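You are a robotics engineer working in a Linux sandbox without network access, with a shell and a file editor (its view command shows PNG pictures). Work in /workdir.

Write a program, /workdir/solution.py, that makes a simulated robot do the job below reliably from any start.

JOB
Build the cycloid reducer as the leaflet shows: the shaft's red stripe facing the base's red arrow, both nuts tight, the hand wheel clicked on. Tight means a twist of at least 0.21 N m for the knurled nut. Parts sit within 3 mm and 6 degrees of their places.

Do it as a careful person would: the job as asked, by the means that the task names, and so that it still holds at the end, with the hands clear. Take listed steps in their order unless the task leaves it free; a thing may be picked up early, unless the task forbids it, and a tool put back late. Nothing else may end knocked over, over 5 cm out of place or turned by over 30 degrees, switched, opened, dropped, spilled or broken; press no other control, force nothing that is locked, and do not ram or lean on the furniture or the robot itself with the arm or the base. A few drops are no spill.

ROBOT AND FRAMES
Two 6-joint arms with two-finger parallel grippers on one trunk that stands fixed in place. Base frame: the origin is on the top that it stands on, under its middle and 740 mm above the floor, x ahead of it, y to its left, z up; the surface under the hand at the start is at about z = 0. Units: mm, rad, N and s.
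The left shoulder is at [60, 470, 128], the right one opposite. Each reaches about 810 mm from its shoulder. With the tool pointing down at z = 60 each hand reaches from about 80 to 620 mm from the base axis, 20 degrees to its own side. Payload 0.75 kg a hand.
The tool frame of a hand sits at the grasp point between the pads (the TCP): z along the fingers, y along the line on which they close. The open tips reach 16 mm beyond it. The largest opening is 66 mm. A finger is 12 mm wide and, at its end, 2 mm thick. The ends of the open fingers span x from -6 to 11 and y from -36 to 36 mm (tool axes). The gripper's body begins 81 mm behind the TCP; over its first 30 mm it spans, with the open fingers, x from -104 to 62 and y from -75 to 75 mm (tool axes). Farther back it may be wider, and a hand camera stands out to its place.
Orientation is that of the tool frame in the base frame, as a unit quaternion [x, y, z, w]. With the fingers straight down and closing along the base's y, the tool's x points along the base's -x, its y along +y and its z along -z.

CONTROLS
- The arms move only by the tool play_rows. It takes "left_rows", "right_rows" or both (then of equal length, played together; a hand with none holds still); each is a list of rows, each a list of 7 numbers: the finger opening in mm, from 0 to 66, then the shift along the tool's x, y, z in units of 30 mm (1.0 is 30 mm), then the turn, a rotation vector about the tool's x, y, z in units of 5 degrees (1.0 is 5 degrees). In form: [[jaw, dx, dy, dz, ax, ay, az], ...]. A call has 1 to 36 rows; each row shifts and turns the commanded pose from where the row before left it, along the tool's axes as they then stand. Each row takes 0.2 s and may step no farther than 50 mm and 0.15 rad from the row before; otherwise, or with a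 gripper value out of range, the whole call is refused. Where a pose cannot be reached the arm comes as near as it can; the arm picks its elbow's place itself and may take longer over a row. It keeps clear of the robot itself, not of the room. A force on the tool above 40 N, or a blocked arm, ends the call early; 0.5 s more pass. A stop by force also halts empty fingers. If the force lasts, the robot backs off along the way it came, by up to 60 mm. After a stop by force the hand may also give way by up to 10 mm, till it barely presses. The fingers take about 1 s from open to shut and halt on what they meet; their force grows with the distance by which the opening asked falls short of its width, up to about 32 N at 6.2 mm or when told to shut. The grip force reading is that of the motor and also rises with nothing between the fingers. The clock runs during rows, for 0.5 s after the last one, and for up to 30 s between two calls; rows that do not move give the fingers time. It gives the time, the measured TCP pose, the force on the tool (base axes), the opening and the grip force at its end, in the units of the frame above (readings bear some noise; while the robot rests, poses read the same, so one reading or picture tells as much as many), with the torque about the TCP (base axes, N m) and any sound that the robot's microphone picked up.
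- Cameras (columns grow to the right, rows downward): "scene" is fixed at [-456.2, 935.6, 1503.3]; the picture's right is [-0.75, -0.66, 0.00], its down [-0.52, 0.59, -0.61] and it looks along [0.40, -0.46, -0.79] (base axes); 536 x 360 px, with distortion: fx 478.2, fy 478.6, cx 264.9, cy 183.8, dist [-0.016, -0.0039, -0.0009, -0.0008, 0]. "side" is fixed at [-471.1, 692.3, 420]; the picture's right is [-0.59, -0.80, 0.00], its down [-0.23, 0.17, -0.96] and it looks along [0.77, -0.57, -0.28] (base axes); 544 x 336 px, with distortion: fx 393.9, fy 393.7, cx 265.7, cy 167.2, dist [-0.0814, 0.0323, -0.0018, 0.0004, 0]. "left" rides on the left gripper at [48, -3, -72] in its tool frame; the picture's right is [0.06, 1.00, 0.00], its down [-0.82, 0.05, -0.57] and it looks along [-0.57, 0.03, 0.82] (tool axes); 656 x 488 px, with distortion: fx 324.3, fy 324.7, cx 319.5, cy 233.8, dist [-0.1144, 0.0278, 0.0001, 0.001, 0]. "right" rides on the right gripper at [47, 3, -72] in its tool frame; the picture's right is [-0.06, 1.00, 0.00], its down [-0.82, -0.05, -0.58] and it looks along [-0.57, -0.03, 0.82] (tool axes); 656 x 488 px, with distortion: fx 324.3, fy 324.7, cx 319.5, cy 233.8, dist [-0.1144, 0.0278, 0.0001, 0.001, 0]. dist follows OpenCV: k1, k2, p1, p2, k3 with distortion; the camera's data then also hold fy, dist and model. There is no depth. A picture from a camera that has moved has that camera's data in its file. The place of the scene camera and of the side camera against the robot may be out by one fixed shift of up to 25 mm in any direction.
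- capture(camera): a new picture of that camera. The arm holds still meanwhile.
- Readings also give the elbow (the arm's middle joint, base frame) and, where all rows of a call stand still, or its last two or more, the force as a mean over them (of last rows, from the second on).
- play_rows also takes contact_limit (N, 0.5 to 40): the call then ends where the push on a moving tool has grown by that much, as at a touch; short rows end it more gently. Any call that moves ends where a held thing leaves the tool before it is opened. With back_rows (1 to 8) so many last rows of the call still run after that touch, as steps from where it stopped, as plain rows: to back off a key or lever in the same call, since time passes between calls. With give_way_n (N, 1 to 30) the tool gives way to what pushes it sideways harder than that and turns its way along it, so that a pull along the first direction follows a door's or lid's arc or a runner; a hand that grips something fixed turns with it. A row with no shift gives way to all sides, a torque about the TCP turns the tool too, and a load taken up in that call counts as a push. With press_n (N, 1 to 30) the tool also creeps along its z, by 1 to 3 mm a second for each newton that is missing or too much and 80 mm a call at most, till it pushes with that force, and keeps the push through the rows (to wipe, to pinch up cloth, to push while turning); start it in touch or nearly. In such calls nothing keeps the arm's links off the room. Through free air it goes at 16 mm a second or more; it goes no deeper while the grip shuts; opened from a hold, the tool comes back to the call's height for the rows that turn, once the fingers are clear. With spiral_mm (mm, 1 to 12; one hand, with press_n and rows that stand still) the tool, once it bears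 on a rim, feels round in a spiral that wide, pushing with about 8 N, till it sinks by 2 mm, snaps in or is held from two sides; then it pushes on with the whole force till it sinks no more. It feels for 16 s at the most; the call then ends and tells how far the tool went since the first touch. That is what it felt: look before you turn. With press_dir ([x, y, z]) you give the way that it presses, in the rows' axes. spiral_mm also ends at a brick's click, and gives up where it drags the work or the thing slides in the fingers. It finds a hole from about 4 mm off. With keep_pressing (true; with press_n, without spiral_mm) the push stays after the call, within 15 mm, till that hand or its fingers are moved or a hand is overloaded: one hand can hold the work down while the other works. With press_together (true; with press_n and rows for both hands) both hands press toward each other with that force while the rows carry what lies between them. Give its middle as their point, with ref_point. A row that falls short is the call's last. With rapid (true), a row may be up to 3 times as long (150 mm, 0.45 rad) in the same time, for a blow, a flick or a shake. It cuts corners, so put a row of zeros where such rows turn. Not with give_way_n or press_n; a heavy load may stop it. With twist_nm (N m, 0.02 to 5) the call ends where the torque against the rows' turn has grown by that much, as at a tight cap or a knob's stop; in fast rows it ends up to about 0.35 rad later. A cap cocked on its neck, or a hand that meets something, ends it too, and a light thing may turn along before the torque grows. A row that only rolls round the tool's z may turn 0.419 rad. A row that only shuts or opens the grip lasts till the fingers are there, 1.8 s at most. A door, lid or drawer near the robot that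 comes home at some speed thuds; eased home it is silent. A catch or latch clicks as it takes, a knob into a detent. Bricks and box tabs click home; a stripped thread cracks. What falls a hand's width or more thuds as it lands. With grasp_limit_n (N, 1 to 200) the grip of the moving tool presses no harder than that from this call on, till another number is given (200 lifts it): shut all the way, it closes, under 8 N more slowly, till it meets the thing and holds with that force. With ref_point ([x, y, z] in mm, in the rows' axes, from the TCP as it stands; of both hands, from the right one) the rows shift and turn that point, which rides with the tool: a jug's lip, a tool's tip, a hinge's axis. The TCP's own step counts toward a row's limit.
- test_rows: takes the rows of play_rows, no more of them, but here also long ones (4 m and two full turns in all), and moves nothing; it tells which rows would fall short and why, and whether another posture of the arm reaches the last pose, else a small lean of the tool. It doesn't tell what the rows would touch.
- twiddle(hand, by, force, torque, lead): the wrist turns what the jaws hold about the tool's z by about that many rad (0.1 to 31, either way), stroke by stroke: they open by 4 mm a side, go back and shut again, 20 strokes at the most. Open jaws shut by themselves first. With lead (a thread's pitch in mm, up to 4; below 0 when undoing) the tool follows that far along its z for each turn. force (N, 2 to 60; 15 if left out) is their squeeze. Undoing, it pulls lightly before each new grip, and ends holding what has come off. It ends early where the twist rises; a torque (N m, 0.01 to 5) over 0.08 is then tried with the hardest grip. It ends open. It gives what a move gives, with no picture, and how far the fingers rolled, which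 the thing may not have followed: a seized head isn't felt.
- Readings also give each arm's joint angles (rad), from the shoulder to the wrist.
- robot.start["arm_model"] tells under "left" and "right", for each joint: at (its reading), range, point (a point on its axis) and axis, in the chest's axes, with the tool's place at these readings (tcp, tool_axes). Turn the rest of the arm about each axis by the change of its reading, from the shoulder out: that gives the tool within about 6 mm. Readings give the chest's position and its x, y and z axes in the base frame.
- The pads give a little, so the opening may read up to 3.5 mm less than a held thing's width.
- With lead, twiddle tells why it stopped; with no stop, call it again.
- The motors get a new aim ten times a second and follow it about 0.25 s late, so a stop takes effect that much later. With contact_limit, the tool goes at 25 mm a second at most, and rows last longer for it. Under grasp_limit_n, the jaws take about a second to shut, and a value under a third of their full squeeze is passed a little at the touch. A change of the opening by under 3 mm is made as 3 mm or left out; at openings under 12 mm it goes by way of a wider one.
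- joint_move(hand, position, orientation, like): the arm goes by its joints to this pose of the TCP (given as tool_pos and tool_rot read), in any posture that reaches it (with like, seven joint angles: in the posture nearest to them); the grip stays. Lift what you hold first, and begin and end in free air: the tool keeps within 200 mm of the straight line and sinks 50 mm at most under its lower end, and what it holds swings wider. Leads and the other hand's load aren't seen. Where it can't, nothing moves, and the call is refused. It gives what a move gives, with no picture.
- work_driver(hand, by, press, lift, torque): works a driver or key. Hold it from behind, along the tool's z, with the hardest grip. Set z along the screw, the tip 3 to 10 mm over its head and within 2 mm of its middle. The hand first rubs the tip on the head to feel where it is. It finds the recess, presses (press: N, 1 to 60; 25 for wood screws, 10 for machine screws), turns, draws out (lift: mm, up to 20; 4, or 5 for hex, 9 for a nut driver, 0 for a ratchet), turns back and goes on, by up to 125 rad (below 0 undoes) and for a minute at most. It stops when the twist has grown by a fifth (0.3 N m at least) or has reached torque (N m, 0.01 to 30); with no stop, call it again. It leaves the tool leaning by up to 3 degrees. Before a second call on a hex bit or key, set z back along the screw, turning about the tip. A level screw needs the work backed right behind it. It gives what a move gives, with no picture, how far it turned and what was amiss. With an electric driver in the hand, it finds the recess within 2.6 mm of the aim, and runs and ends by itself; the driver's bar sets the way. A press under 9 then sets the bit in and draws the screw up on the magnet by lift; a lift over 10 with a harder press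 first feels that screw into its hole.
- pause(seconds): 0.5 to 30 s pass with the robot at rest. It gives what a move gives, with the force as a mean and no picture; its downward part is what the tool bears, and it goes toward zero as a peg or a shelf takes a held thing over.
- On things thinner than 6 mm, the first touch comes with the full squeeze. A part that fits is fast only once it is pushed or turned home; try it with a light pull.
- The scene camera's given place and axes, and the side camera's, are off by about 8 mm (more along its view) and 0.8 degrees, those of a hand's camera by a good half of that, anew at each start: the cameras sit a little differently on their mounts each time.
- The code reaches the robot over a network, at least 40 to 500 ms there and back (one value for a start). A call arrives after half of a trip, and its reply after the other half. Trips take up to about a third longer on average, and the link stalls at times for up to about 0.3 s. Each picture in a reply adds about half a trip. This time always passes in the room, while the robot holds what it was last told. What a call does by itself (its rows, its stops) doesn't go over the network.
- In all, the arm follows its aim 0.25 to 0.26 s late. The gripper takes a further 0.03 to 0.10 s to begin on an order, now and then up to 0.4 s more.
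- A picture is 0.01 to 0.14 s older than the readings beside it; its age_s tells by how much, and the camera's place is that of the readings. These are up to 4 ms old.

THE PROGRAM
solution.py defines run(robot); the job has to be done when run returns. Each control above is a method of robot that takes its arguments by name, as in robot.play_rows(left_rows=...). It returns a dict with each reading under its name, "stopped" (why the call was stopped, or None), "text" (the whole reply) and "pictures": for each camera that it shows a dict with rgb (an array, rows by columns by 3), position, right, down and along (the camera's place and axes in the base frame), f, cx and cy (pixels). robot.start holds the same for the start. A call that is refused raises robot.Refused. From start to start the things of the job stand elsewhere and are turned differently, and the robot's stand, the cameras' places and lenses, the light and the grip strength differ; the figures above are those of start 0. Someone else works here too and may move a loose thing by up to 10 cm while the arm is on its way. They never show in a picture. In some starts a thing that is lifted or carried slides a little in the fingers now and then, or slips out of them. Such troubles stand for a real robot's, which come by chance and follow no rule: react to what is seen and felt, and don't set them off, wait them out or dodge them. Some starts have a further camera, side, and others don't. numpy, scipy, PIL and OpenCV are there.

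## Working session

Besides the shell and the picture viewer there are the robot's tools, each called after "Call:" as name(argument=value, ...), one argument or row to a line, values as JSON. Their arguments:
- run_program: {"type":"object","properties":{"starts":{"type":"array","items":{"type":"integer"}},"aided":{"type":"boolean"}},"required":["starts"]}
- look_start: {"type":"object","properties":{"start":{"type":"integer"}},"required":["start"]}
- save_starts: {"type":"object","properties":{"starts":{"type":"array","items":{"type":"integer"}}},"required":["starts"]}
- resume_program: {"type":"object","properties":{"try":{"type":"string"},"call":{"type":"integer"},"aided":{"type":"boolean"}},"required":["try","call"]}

Start 0 reads:
time_s: 0.0
left_tool_pos: [344.6, 237.0, 238.9]
left_tool_rot: [0.001, 1.0, 0.004, -0.004]
left_force: [0.1, 0.2, -0.8]
left_wrist_torque: [-0.02, -0.04, 0.0]
left_finger_gap: 66.0
left_grip_force: 0.1
left_joint angles: [0.686, 0.037, 0.0, 1.492, 0.002, 1.625, 0.682]
left_elbow: [114.0, 425.0, 426.1]
right_tool_pos: [340.5, -98.2, 237.3]
right_tool_rot: [-0.001, 1.0, -0.005, -0.004]
right_force: [0.9, -0.6, 0.0]
right_wrist_torque: [-0.02, 0.02, 0.02]
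right_finger_gap: 66.0
right_grip_force: 0.0
right_joint angles: [0.925, 0.408, 0.0, 0.972, -0.002, 1.775, 0.922]
right_elbow: [165.2, -330.9, 380.1]
chest position: [-0.2, -0.1, 128.2]
chest axes: [[1.0, 0.0004, 0.0], [-0.0004, 1.0, 0.0], [0.0, 0.0, 1.0]]
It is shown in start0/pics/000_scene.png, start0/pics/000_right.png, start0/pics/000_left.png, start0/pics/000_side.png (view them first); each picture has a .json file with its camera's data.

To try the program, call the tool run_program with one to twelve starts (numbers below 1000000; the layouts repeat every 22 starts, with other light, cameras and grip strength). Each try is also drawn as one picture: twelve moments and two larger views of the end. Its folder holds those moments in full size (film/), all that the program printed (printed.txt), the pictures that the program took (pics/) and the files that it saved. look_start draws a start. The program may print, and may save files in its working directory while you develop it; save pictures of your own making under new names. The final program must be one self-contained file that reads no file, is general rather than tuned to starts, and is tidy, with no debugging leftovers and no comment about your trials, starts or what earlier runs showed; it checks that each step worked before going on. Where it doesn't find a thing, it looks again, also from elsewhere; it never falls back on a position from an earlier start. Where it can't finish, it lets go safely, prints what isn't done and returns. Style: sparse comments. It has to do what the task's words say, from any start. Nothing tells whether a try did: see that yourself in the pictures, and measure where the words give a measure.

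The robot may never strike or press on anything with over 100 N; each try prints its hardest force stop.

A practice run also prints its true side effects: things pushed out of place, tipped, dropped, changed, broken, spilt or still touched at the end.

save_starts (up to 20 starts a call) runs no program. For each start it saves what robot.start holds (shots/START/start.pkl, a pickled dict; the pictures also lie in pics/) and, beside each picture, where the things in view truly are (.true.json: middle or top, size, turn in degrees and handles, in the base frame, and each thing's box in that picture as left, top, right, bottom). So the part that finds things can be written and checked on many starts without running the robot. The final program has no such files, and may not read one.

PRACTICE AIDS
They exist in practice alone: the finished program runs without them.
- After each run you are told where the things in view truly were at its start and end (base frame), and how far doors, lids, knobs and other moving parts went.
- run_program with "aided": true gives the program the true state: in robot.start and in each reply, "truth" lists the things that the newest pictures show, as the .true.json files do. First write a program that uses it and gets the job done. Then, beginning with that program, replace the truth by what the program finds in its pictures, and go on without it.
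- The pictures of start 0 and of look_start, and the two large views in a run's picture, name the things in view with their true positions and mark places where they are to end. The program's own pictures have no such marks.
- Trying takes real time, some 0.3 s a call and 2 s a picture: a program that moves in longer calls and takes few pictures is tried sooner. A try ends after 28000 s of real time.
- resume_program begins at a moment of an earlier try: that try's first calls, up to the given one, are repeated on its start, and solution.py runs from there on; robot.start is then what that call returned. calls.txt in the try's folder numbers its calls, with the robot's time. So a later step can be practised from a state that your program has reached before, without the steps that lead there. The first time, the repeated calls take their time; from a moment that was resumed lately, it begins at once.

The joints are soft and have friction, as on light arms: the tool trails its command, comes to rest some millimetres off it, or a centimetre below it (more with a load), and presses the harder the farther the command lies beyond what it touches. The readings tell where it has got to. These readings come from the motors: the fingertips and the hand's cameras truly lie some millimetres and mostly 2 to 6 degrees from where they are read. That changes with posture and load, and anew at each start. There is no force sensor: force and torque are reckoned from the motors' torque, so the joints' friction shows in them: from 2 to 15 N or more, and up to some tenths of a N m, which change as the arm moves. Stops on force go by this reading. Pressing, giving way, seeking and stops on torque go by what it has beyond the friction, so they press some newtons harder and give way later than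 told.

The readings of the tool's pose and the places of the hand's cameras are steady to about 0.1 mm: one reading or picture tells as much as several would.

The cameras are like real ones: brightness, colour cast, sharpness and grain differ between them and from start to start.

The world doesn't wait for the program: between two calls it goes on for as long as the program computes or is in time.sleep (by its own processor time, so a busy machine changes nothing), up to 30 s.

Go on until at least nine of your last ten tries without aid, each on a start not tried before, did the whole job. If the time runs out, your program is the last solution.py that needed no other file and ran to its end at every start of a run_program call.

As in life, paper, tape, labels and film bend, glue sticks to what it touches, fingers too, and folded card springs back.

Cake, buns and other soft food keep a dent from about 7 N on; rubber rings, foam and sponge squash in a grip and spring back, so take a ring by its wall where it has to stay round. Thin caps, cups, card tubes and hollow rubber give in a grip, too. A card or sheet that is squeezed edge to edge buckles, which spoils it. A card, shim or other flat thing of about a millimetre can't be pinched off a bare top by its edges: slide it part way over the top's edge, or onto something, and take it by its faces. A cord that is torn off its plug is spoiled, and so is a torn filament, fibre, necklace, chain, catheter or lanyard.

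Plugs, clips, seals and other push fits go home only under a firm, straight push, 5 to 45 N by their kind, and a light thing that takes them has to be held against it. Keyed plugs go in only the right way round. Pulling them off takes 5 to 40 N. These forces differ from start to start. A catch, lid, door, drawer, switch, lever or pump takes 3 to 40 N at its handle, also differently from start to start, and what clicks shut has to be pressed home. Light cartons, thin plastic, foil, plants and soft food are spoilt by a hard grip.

```bash
cd /workdir; ls -laR . | head -60; nproc; free -g; python3 -c "import cv2, numpy, scipy, PIL; print(cv2.__version__, numpy.__version__, scipy.__version__, PIL.__version__)"
```

```text
.:
total 16
drwxr-xr-x  4 agent agent 4096 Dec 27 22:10 .
drwxr-xr-x 22 root  root  4096 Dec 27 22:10 ..
drwxr-xr-x  2 agent agent 4096 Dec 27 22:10 pics
drwxr-xr-x  3 agent agent 4096 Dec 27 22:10 start0

./pics:
total 8
drwxr-xr-x 2 agent agent 4096 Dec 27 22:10 .
drwxr-xr-x 4 agent agent 4096 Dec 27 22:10 ..

./start0:
total 12
drwxr-xr-x 3 agent agent 4096 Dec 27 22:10 .
drwxr-xr-x 4 agent agent 4096 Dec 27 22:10 ..
drwxr-xr-x 2 agent agent 4096 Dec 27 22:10 pics

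./start0/pics:
total 1436
drwxr-xr-x 2 agent agent   4096 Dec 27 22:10 .
drwxr-xr-x 3 agent agent   4096 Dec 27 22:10 ..
-rw-r--r-- 1 agent agent    271 Jan  1  1970 000_left.json
-rw-r--r-- 1 agent agent 470160 Jan  1  1970 000_left.png
-rw-r--r-- 1 agent agent    274 Jan  1  1970 000_right.json
-rw-r--r-- 1 agent agent 425620 Jan  1  1970 000_right.png
-rw-r--r-- 1 agent agent    277 Jan  1  1970 000_scene.json
-rw-r--r-- 1 agent agent 273098 Jan  1  1970 000_scene.png
-rw-r--r-- 1 agent agent    274 Jan  1  1970 000_side.json
-rw-r--r-- 1 agent agent 271764 Jan  1  1970 000_side.png
2
               total        used        free      shared  buff/cache   available
Mem:               3           0           3           0           0           3
Swap:              0           0           0
4.12.0 2.3.5 1.16.1 12.3.0
```

View /workdir/start0/pics/000_scene.png

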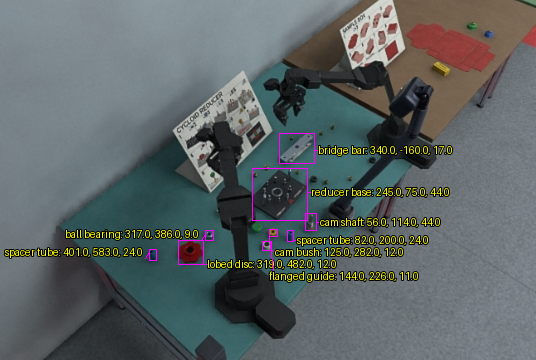

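View /workdir/start0/pics/000_right.png

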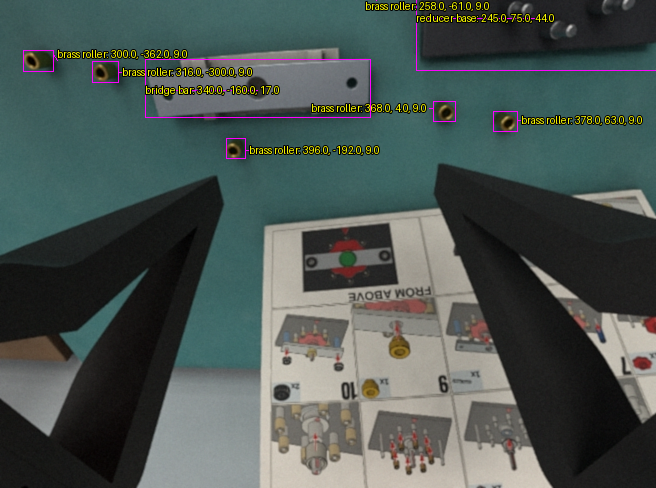

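View /workdir/start0/pics/000_left.png

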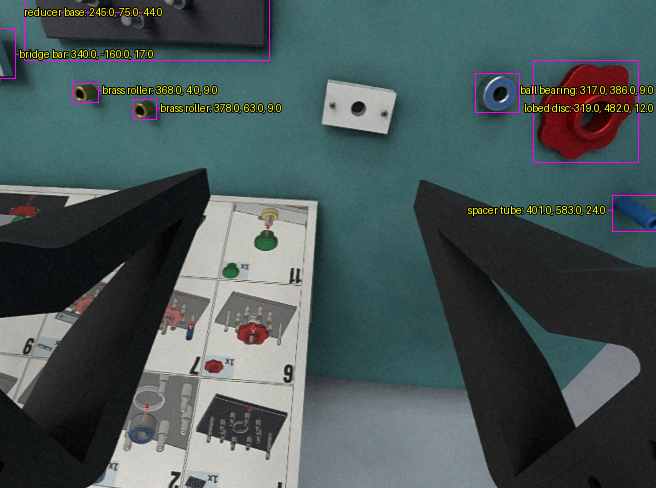

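View /workdir/start0/pics/000_side.png

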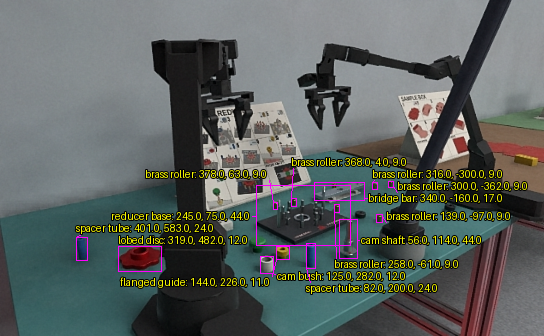

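Call:
save_starts(
  starts=[0,1,2,3,4,5,6,7,8,9,10],
)

```text
shots/0: start.pkl, pics/000_scene.true.json, pics/000_right.true.json, pics/000_left.true.json, pics/000_side.true.json
shots/1: start.pkl, pics/000_scene.true.json, pics/000_right.true.json, pics/000_left.true.json, pics/000_side.true.json
shots/2: start.pkl, pics/000_scene.true.json, pics/000_right.true.json, pics/000_left.true.json, pics/000_side.true.json
shots/3: start.pkl, pics/000_scene.true.json, pics/000_right.true.json, pics/000_left.true.json, pics/000_side.true.json
shots/4: start.pkl, pics/000_scene.true.json, pics/000_right.true.json, pics/000_left.true.json, pics/000_side.true.json
shots/5: start.pkl, pics/000_scene.true.json, pics/000_right.true.json, pics/000_left.true.json, pics/000_side.true.json
shots/6: start.pkl, pics/000_scene.true.json, pics/000_right.true.json, pics/000_left.true.json, pics/000_side.true.json
shots/7: start.pkl, pics/000_scene.true.json, pics/000_right.true.json, pics/000_left.true.json, pics/000_side.true.json
shots/8: start.pkl, pics/000_scene.true.json, pics/000_right.true.json, pics/000_left.true.json, pics/000_side.true.json
shots/9: start.pkl, pics/000_scene.true.json, pics/000_right.true.json, pics/000_left.true.json, pics/000_side.true.json
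shots/10: start.pkl, pics/000_scene.true.json, pics/000_right.true.json, pics/000_left.true.json, pics/000_side.true.json
```

```bash
cd /workdir; cat start0/pics/*.json
```

```text
{"position": [296.9, 234.4, 309.7], "right": [-0.0585, 0.9983, 0.0076], "down": [0.822, 0.0438, 0.5678], "along": [0.5664, 0.0395, -0.8231], "f": 324.3, "cx": 319.5, "cy": 233.8, "fy": 324.7, "dist": [-0.1144, 0.0278, 0.0001, 0.001, 0], "model": "radial", "age_s": 0.021}{"position": [292.6, -94.8, 309.1], "right": [0.0572, 0.9983, -0.0108], "down": [0.8205, -0.0409, 0.5701], "along": [0.5687, -0.0415, -0.8215], "f": 324.3, "cx": 319.5, "cy": 233.8, "fy": 324.7, "dist": [-0.1144, 0.0278, 0.0001, 0.001, 0], "model": "radial", "age_s": 0.035}{"position": [-456.2, 935.6, 1503.3], "right": [-0.7504, -0.661, 0.0], "down": [-0.5237, 0.5945, -0.6101], "along": [0.4033, -0.4578, -0.7923], "f": 478.2, "cx": 264.9, "cy": 183.8, "fy": 478.6, "dist": [-0.016, -0.0039, -0.0009, -0.0008, 0], "model": "radial", "age_s": 0.064}{"position": [-471.1, 692.3, 420.0], "right": [-0.5939, -0.8045, 0.0], "down": [-0.2257, 0.1666, -0.9598], "along": [0.7722, -0.5701, -0.2805], "f": 393.9, "cx": 265.7, "cy": 167.2, "fy": 393.7, "dist": [-0.0814, 0.0323, -0.0018, 0.0004, 0], "model": "radial", "age_s": 0.1}
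```

```bash
cd /workdir; ls -R shots | head -40; cat shots/0/pics/000_scene.true.json; echo; cat shots/0/pics/000_left.true.json; echo; cat shots/0/pics/000_right.true.json; echo; cat shots/0/pics/000_side.true.json
```

```text
shots:
0
1
10
2
3
4
5
6
7
8
9

shots/0:
pics
start.pkl

shots/0/pics:
000_left.json
000_left.png
000_left.true.json
000_right.json
000_right.png
000_right.true.json
000_scene.json
000_scene.png
000_scene.true.json
000_side.json
000_side.png
000_side.true.json

shots/1:
pics
start.pkl

shots/1/pics:
000_left.json
000_left.png
000_left.true.json
000_right.json
{"time_s": 0.0, "things": [{"name": "reducer base", "centre": [245.0, 75.0, 44.0], "size": [200.0, 144.0, 88.0], "yaw": -87.0, "tilt": 0, "foot_top_z": [0.0, 88.0], "box": [252, 168, 307, 220]}, {"name": "ball bearing", "centre": [317.0, 386.0, 9.0], "size": [30.0, 30.0, 18.0], "yaw": 80.0, "tilt": 0, "foot_top_z": [0.0, 18.0], "box": [205, 230, 213, 240]}, {"name": "cam shaft", "centre": [56.0, 114.0, 44.0], "size": [38.0, 38.0, 88.0], "yaw": -124.0, "tilt": 0, "foot_top_z": [0.0, 88.0], "box": [305, 213, 316, 230]}, {"name": "brass roller", "centre": [139.0, -97.0, 9.0], "size": [14.0, 14.0, 18.0], "yaw": 129.0, "tilt": 0, "foot_top_z": [0.0, 18.0]}, {"name": "brass roller", "centre": [316.0, -300.0, 9.0], "size": [14.0, 14.0, 18.0], "yaw": 64.0, "tilt": 0, "foot_top_z": [0.0, 18.0]}, {"name": "brass roller", "centre": [378.0, 63.0, 9.0], "size": [14.0, 14.0, 18.0], "yaw": 167.0, "tilt": 0, "foot_top_z": [0.0, 18.0]}, {"name": "brass roller", "centre": [368.0, 4.0, 9.0], "size": [14.0, 14.0, 18.0], "yaw": 36.0, "tilt": 0, "foot_top_z": [0.0, 18.0]}, {"name": "brass roller", "centre": [396.0, -192.0, 9.0], "size": [14.0, 14.0, 18.0], "yaw": -10.0, "tilt": 0, "foot_top_z": [0.0, 18.0]}, {"name":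 "brass roller", "centre": [300.0, -362.0, 9.0], "size": [14.0, 14.0, 18.0], "yaw": 3.0, "tilt": 0, "foot_top_z": [0.0, 18.0]}, {"name": "brass roller", "centre": [258.0, -61.0, 9.0], "size": [14.0, 14.0, 18.0], "yaw": -60.0, "tilt": 0, "foot_top_z": [0.0, 18.0]}, {"name": "cam bush", "centre": [125.0, 282.0, 12.0], "size": [28.0, 28.0, 24.0], "yaw": -38.0, "tilt": 0, "foot_top_z": [0.0, 24.0], "box": [262, 241, 271, 250]}, {"name": "lobed disc", "centre": [319.0, 482.0, 12.0], "size": [89.0, 88.0, 24.0], "yaw": -30.0, "tilt": 0, "foot_top_z": [0.0, 24.0], "box": [178, 240, 203, 264]}, {"name": "spacer tube", "centre": [82.0, 200.0, 24.0], "size": [18.0, 18.0, 48.0], "yaw": -163.0, "tilt": 0, "foot_top_z": [0.0, 48.0], "box": [287, 230, 293, 241]}, {"name": "spacer tube", "centre": [401.0, 583.0, 24.0], "size": [18.0, 18.0, 48.0], "yaw": 25.0, "tilt": 0, "foot_top_z": [0.0, 48.0], "box": [149, 249, 156, 260]}, {"name": "bridge bar", "centre": [340.0, -160.0, 17.0], "size": [188.0, 36.0, 10.0], "yaw": -90.0, "tilt": 0, "foot_top_z": [12.0, 22.0], "box": [279, 133, 314, 163]}, {"name": "flanged guide", "centre": [144.0, 226.0, 11.0], "size": [28.0, 28.0, 22.0], "yaw": 115.0, "tilt": 0, "foot_top_z": [0.0, 22.0], "box": [269, 229, 277, 236]}]}
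{"time_s": 0.0, "things": [{"name": "reducer base", "centre": [245.0, 75.0, 44.0], "size": [200.0, 144.0, 88.0], "yaw": -87.0, "tilt": 0, "foot_top_z": [0.0, 88.0], "box": [24, -34, 269, 60]}, {"name": "ball bearing", "centre": [317.0, 386.0, 9.0], "size": [30.0, 30.0, 18.0], "yaw": 80.0, "tilt": 0, "foot_top_z": [0.0, 18.0], "box": [475, 73, 519, 112]}, {"name": "cam shaft", "centre": [56.0, 114.0, 44.0], "size": [38.0, 38.0, 88.0], "yaw": -124.0, "tilt": 0, "foot_top_z": [0.0, 88.0]}, {"name": "brass roller", "centre": [139.0, -97.0, 9.0], "size": [14.0, 14.0, 18.0], "yaw": 129.0, "tilt": 0, "foot_top_z": [0.0, 18.0]}, {"name": "brass roller", "centre": [316.0, -300.0, 9.0], "size": [14.0, 14.0, 18.0], "yaw": 64.0, "tilt": 0, "foot_top_z": [0.0, 18.0]}, {"name": "brass roller", "centre": [378.0, 63.0, 9.0], "size": [14.0, 14.0, 18.0], "yaw": 167.0, "tilt": 0, "foot_top_z": [0.0, 18.0], "box": [133, 99, 156, 119]}, {"name": "brass roller", "centre": [368.0, 4.0, 9.0], "size": [14.0, 14.0, 18.0], "yaw": 36.0, "tilt": 0, "foot_top_z": [0.0, 18.0], "box": [72, 83, 98, 102]}, {"name": "brass roller", "centre": [396.0, -192.0, 9.0], "size": [14.0, 14.0, 18.0], "yaw": -10.0, "tilt": 0, "foot_top_z": [0.0, 18.0]}, {"name": "brass roller", "centre": [300.0, -362.0, 9.0], "size": [14.0, 14.0, 18.0], "yaw": 3.0, "tilt": 0, "foot_top_z": [0.0, 18.0]}, {"name": "brass roller", "centre": [258.0, -61.0, 9.0], "size": [14.0, 14.0, 18.0], "yaw": -60.0, "tilt": 0, "foot_top_z": [0.0, 18.0]}, {"name": "cam bush", "centre": [125.0, 282.0, 12.0], "size": [28.0, 28.0, 24.0], "yaw": -38.0, "tilt": 0, "foot_top_z": [0.0, 24.0]}, {"name": "lobed disc", "centre": [319.0, 482.0, 12.0], "size": [89.0, 88.0, 24.0], "yaw": -30.0, "tilt": 0, "foot_top_z": [0.0, 24.0], "box": [533, 60, 638, 162]}, {"name":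 "spacer tube", "centre": [82.0, 200.0, 24.0], "size": [18.0, 18.0, 48.0], "yaw": -163.0, "tilt": 0, "foot_top_z": [0.0, 48.0]}, {"name": "spacer tube", "centre": [401.0, 583.0, 24.0], "size": [18.0, 18.0, 48.0], "yaw": 25.0, "tilt": 0, "foot_top_z": [0.0, 48.0], "box": [612, 195, 664, 231]}, {"name": "bridge bar", "centre": [340.0, -160.0, 17.0], "size": [188.0, 36.0, 10.0], "yaw": -90.0, "tilt": 0, "foot_top_z": [12.0, 22.0], "box": [-23, 28, 15, 78]}, {"name": "flanged guide", "centre": [144.0, 226.0, 11.0], "size": [28.0, 28.0, 22.0], "yaw": 115.0, "tilt": 0, "foot_top_z": [0.0, 22.0]}]}
{"time_s": 0.0, "things": [{"name": "reducer base", "centre": [245.0, 75.0, 44.0], "size": [200.0, 144.0, 88.0], "yaw": -87.0, "tilt": 0, "foot_top_z": [0.0, 88.0], "box": [416, -33, 665, 70]}, {"name": "ball bearing", "centre": [317.0, 386.0, 9.0], "size": [30.0, 30.0, 18.0], "yaw": 80.0, "tilt": 0, "foot_top_z": [0.0, 18.0]}, {"name": "cam shaft", "centre": [56.0, 114.0, 44.0], "size": [38.0, 38.0, 88.0], "yaw": -124.0, "tilt": 0, "foot_top_z": [0.0, 88.0]}, {"name": "brass roller", "centre": [139.0, -97.0, 9.0], "size": [14.0, 14.0, 18.0], "yaw": 129.0, "tilt": 0, "foot_top_z": [0.0, 18.0]}, {"name": "brass roller", "centre": [316.0, -300.0, 9.0], "size": [14.0, 14.0, 18.0], "yaw": 64.0, "tilt": 0, "foot_top_z": [0.0, 18.0], "box": [92, 61, 118, 82]}, {"name": "brass roller", "centre": [378.0, 63.0, 9.0], "size": [14.0, 14.0, 18.0], "yaw": 167.0, "tilt": 0, "foot_top_z": [0.0, 18.0], "box": [493, 111, 517, 131]}, {"name": "brass roller", "centre": [368.0, 4.0, 9.0], "size": [14.0, 14.0, 18.0], "yaw": 36.0, "tilt": 0, "foot_top_z": [0.0, 18.0], "box": [433, 101, 455, 121]}, {"name": "brass roller", "centre": [396.0, -192.0, 9.0], "size": [14.0, 14.0, 18.0], "yaw": -10.0, "tilt": 0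, "foot_top_z": [0.0, 18.0], "box": [226, 138, 245, 158]}, {"name": "brass roller", "centre": [300.0, -362.0, 9.0], "size": [14.0, 14.0, 18.0], "yaw": 3.0, "tilt": 0, "foot_top_z": [0.0, 18.0], "box": [23, 50, 53, 71]}, {"name": "brass roller", "centre": [258.0, -61.0, 9.0], "size": [14.0, 14.0, 18.0], "yaw": -60.0, "tilt": 0, "foot_top_z": [0.0, 18.0], "box": [365, -35, 387, -20]}, {"name": "cam bush", "centre": [125.0, 282.0, 12.0], "size": [28.0, 28.0, 24.0], "yaw": -38.0, "tilt": 0, "foot_top_z": [0.0, 24.0]}, {"name": "lobed disc", "centre": [319.0, 482.0, 12.0], "size": [89.0, 88.0, 24.0], "yaw": -30.0, "tilt": 0, "foot_top_z": [0.0, 24.0]}, {"name": "spacer tube", "centre": [82.0, 200.0, 24.0], "size": [18.0, 18.0, 48.0], "yaw": -163.0, "tilt": 0, "foot_top_z": [0.0, 48.0]}, {"name": "spacer tube", "centre": [401.0, 583.0, 24.0], "size": [18.0, 18.0, 48.0], "yaw": 25.0, "tilt": 0, "foot_top_z": [0.0, 48.0]}, {"name": "bridge bar", "centre": [340.0, -160.0, 17.0], "size": [188.0, 36.0, 10.0], "yaw": -90.0, "tilt": 0, "foot_top_z": [12.0, 22.0], "box": [145, 59, 370, 117]}, {"name": "flanged guide", "centre": [144.0, 226.0, 11.0], "size": [28.0, 28.0, 22.0], "yaw": 115.0, "tilt": 0, "foot_top_z": [0.0, 22.0]}]}
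{"time_s": 0.0, "things": [{"name": "reducer base", "centre": [245.0, 75.0, 44.0], "size": [200.0, 144.0, 88.0], "yaw": -87.0, "tilt": 0, "foot_top_z": [0.0, 88.0], "box": [256, 185, 350, 245]}, {"name": "ball bearing", "centre": [317.0, 386.0, 9.0], "size": [30.0, 30.0, 18.0], "yaw": 80.0, "tilt": 0, "foot_top_z": [0.0, 18.0]}, {"name": "cam shaft", "centre": [56.0, 114.0, 44.0], "size": [38.0, 38.0, 88.0], "yaw": -124.0, "tilt": 0, "foot_top_z": [0.0, 88.0], "box": [339, 219, 357, 258]}, {"name": "brass roller", "centre": [139.0, -97.0, 9.0], "size": [14.0, 14.0, 18.0], "yaw": 129.0, "tilt": 0, "foot_top_z": [0.0, 18.0], "box": [376, 214, 382, 222]}, {"name": "brass roller", "centre": [316.0, -300.0, 9.0], "size": [14.0, 14.0, 18.0], "yaw": 64.0, "tilt": 0, "foot_top_z": [0.0, 18.0], "box": [372, 182, 377, 189]}, {"name": "brass roller", "centre": [378.0, 63.0, 9.0], "size": [14.0, 14.0, 18.0], "yaw": 167.0, "tilt": 0, "foot_top_z": [0.0, 18.0], "box": [273, 202, 277, 209]}, {"name": "brass roller", "centre": [368.0, 4.0, 9.0], "size": [14.0, 14.0, 18.0], "yaw": 36.0, "tilt": 0, "foot_top_z": [0.0, 18.0], "box": [291, 198, 296, 206]}, {"name": "brass roller", "centre": [396.0, -192.0, 9.0], "size": [14.0, 14.0, 18.0], "yaw": -10.0, "tilt": 0, "foot_top_z": [0.0, 18.0]}, {"name": "brass roller", "centre": [300.0, -362.0, 9.0], "size": [14.0, 14.0, 18.0], "yaw": 3.0, "tilt": 0, "foot_top_z": [0.0, 18.0], "box": [388, 181, 393, 187]}, {"name": "brass roller", "centre": [258.0, -61.0, 9.0], "size": [14.0, 14.0, 18.0], "yaw": -60.0, "tilt": 0, "foot_top_z": [0.0, 18.0], "box": [334, 204, 339, 212]}, {"name": "cam bush", "centre": [125.0, 282.0, 12.0], "size": [28.0, 28.0, 24.0], "yaw": -38.0, "tilt": 0, "foot_top_z": [0.0, 24.0], "box": [260, 256, 273, 273]}, {"name": "lobed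 disc", "centre": [319.0, 482.0, 12.0], "size": [89.0, 88.0, 24.0], "yaw": -30.0, "tilt": 0, "foot_top_z": [0.0, 24.0], "box": [118, 246, 161, 271]}, {"name": "spacer tube", "centre": [82.0, 200.0, 24.0], "size": [18.0, 18.0, 48.0], "yaw": -163.0, "tilt": 0, "foot_top_z": [0.0, 48.0], "box": [306, 243, 315, 268]}, {"name": "spacer tube", "centre": [401.0, 583.0, 24.0], "size": [18.0, 18.0, 48.0], "yaw": 25.0, "tilt": 0, "foot_top_z": [0.0, 48.0], "box": [76, 237, 87, 260]}, {"name": "bridge bar", "centre": [340.0, -160.0, 17.0], "size": [188.0, 36.0, 10.0], "yaw": -90.0, "tilt": 0, "foot_top_z": [12.0, 22.0], "box": [314, 182, 364, 200]}, {"name": "flanged guide", "centre": [144.0, 226.0, 11.0], "size": [28.0, 28.0, 22.0], "yaw": 115.0, "tilt": 0, "foot_top_z": [0.0, 22.0], "box": [276, 246, 289, 259]}]}
```

```bash
cd /workdir; python3 -c "
import pickle, pprint
s=pickle.load(open('shots/0/start.pkl','rb'))
for k,v in s.items():
    if k=='pictures':
        for c,p in v.items(): print(c,{a:(b.shape if a=='rgb' else b) for a,b in p.items()})
    else:
        print(k); pprint.pprint(v, width=200)
"
```

```text
stopped
None
text
('time_s: 0.0\n'
 'left_tool_pos: [344.6, 237.0, 238.9]\n'
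 'left_tool_rot: [0.001, 1.0, 0.004, -0.004]\n'
 'left_force: [0.1, 0.2, -0.8]\n'
 'left_wrist_torque: [-0.02, -0.04, 0.0]\n'
 'left_finger_gap: 66.0\n'
 'left_grip_force: 0.1\n'
 'left_joint angles: [0.686, 0.037, 0.0, 1.492, 0.002, 1.625, 0.682]\n'
 'left_elbow: [114.0, 425.0, 426.1]\n'
 'right_tool_pos: [340.5, -98.2, 237.3]\n'
 'right_tool_rot: [-0.001, 1.0, -0.005, -0.004]\n'
 'right_force: [0.9, -0.6, 0.0]\n'
 'right_wrist_torque: [-0.02, 0.02, 0.02]\n'
 'right_finger_gap: 66.0\n'
 'right_grip_force: 0.0\n'
 'right_joint angles: [0.925, 0.408, 0.0, 0.972, -0.002, 1.775, 0.922]\n'
 'right_elbow: [165.2, -330.9, 380.1]\n'
 'chest position: [-0.2, -0.1, 128.2]\n'
 'chest axes: [[1.0, 0.0004, 0.0], [-0.0004, 1.0, 0.0], [0.0, 0.0, 1.0]]')
time_s
0.0
left_tool_pos
[344.6, 237.0, 238.9]
left_tool_rot
[0.001, 1.0, 0.004, -0.004]
left_force
[0.1, 0.2, -0.8]
left_wrist_torque
[-0.02, -0.04, 0.0]
left_finger_gap
66.0
left_grip_force
0.1
left_joint angles
[0.686, 0.037, 0.0, 1.492, 0.002, 1.625, 0.682]
left_elbow
[114.0, 425.0, 426.1]
right_tool_pos
[340.5, -98.2, 237.3]
right_tool_rot
[-0.001, 1.0, -0.005, -0.004]
right_force
[0.9, -0.6, 0.0]
right_wrist_torque
[-0.02, 0.02, 0.02]
right_finger_gap
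66.0
right_grip_force
0.0
right_joint angles
[0.925, 0.408, 0.0, 0.972, -0.002, 1.775, 0.922]
right_elbow
[165.2, -330.9, 380.1]
chest position
[-0.2, -0.1, 128.2]
chest axes
[[1.0, 0.0004, 0.0], [-0.0004, 1.0, 0.0], [0.0, 0.0, 1.0]]
scene {'position': array([-456.2,  935.6, 1503.3]), 'right': array([-0.7504, -0.661 ,  0.    ]), 'down': array([-0.5237,  0.5945, -0.6101]), 'along': array([ 0.4033, -0.4578, -0.7923]), 'f': 478.2, 'cx': 264.9, 'cy': 183.8, 'fy': 478.6, 'dist': array([-0.016 , -0.0039, -0.0009, -0.0008,  0.    ]), 'model': 'radial', 'age_s': 0.064, 'rgb': (360, 536, 3)}
right {'position': array([292.6, -94.8, 309.1]), 'right': array([ 0.0572,  0.9983, -0.0108]), 'down': array([ 0.8205, -0.0409,  0.5701]), 'along': array([ 0.5687, -0.0415, -0.8215]), 'f': 324.3, 'cx': 319.5, 'cy': 233.8, 'fy': 324.7, 'dist': array([-1.144e-01,  2.780e-02,  1.000e-04,  1.000e-03,  0.000e+00]), 'model': 'radial', 'age_s': 0.035, 'rgb': (488, 656, 3)}
left {'position': array([296.9, 234.4, 309.7]), 'right': array([-0.0585,  0.9983,  0.0076]), 'down': array([0.822 , 0.0438, 0.5678]), 'along': array([ 0.5664,  0.0395, -0.8231]), 'f': 324.3, 'cx': 319.5, 'cy': 233.8, 'fy': 324.7, 'dist': array([-1.144e-01,  2.780e-02,  1.000e-04,  1.000e-03,  0.000e+00]), 'model': 'radial', 'age_s': 0.021, 'rgb': (488, 656, 3)}
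side {'position': array([-471.1,  692.3,  420. ]), 'right': array([-0.5939, -0.8045,  0.    ]), 'down': array([-0.2257,  0.1666, -0.9598]), 'along': array([ 0.7722, -0.5701, -0.2805]), 'f': 393.9, 'cx': 265.7, 'cy': 167.2, 'fy': 393.7, 'dist': array([-0.0814,  0.0323, -0.0018,  0.0004,  0.    ]), 'model': 'radial', 'age_s': 0.1, 'rgb': (336, 544, 3)}
arm_model
{'left': {'at': [0.68557, 0.0363, 0.0, 1.49173, 0.00122, 1.6249, 0.6833],
          'axis': [[0.0, 0.0, -1.0], [0.6331, 0.7741, 0.0], [0.0, 0.0, 0.0], [0.6331, 0.7741, 0.0], [-0.7734, 0.6325, -0.0427], [0.6331, 0.7741, -0.0012], [0.0095, -0.0063, 0.9999]],
          'point': [[60.0, 470.0, -48.0], [60.0, 470.0, 0.0], [60.0, 470.0, 0.0], [114.5, 425.4, 297.7], [269.2, 298.9, 306.2], [346.5, 235.7, 310.5], [345.5, 236.3, 205.7]],
          'range': [[-3.05433, 3.05433], [-1.81514, 1.22173], [0.0, 0.0], [0.03491, 3.10669], [-3.05433, 3.05433], [-1.8326, 2.19911], [-3.05433, 3.05433]],
          'slides': [False, False, False, False, False, False, False],
          'tcp': [344.7, 236.9, 110.7],
          'tool_axes': [[-1.0, 0.0015, 0.0087], [0.0016, 1.0, 0.0063], [-0.0087, 0.0063, -0.9999]]},
 'right': {'at': [0.92485, 0.40806, 0.0, 0.97162, -0.00105, 1.77517, 0.92171],
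           'axis': [[0.0, 0.0, 1.0], [-0.7986, 0.6019, 0.0], [0.0, 0.0, 0.0], [-0.7986, 0.6019, 0.0], [0.5909, 0.784, 0.1901], [-0.7984, 0.6021, -0.0011], [-0.0071, -0.0112, -0.9999]],
           'point': [[60.0, -470.0, -48.0], [60.0, -470.0, 0.0], [60.0, -470.0, 0.0], [164.6, -331.3, 251.8], [282.7, -174.5, 289.8], [341.8, -96.1, 308.8], [341.1, -97.3, 204.1]],
           'range': [[-3.05433, 3.05433], [-1.81514, 1.22173], [0.0, 0.0], [0.03491, 3.10669], [-3.05433, 3.05433], [-1.8326, 2.19911], [-3.05433, 3.05433]],
           'slides': [False, False, False, False, False, False, False],
           'tcp': [340.5, -98.3, 109.1],
           'tool_axes': [[-1.0, -0.0022, 0.0063], [-0.0023, 0.9999, -0.0112], [-0.0063, -0.0112, -0.9999]]}}
```

Call:
save_starts(
  starts=[11,12,13,14,15,16,17,18,19,20,21],
)

```text
shots/11: start.pkl, pics/000_scene.true.json, pics/000_right.true.json, pics/000_left.true.json, pics/000_side.true.json
shots/12: start.pkl, pics/000_scene.true.json, pics/000_right.true.json, pics/000_left.true.json, pics/000_side.true.json
shots/13: start.pkl, pics/000_scene.true.json, pics/000_right.true.json, pics/000_left.true.json, pics/000_side.true.json
shots/14: start.pkl, pics/000_scene.true.json, pics/000_right.true.json, pics/000_left.true.json, pics/000_side.true.json
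shots/15: start.pkl, pics/000_scene.true.json, pics/000_right.true.json, pics/000_left.true.json, pics/000_side.true.json
shots/16: start.pkl, pics/000_scene.true.json, pics/000_right.true.json, pics/000_left.true.json, pics/000_side.true.json
shots/17: start.pkl, pics/000_scene.true.json, pics/000_right.true.json, pics/000_left.true.json, pics/000_side.true.json
shots/18: start.pkl, pics/000_scene.true.json, pics/000_right.true.json, pics/000_left.true.json, pics/000_side.true.json
shots/19: start.pkl, pics/000_scene.true.json, pics/000_right.true.json, pics/000_left.true.json, pics/000_side.true.json
shots/20: start.pkl, pics/000_scene.true.json, pics/000_right.true.json, pics/000_left.true.json, pics/000_side.true.json
shots/21: start.pkl, pics/000_scene.true.json, pics/000_right.true.json, pics/000_left.true.json, pics/000_side.true.json
```

```bash
cd /workdir; mkdir -p tmp; python3 -c "
import cv2, numpy as np
ims=[cv2.imread(f'shots/{i}/pics/000_scene.png') for i in range(11)]
print([i.shape for i in ims])
ims=[cv2.resize(i,(640,430),interpolation=cv2.INTER_CUBIC) for i in ims]+[np.zeros((430,640,3),np.uint8)]
cv2.imwrite('tmp/m.png',np.vstack([np.hstack(ims[r*3:r*3+3]) for r in range(4)]))
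"
```

```text
[(360, 536, 3), (360, 536, 3), (360, 536, 3), (360, 536, 3), (360, 536, 3), (360, 536, 3), (360, 536, 3), (360, 536, 3), (360, 536, 3), (360, 536, 3), (360, 536, 3)]
```

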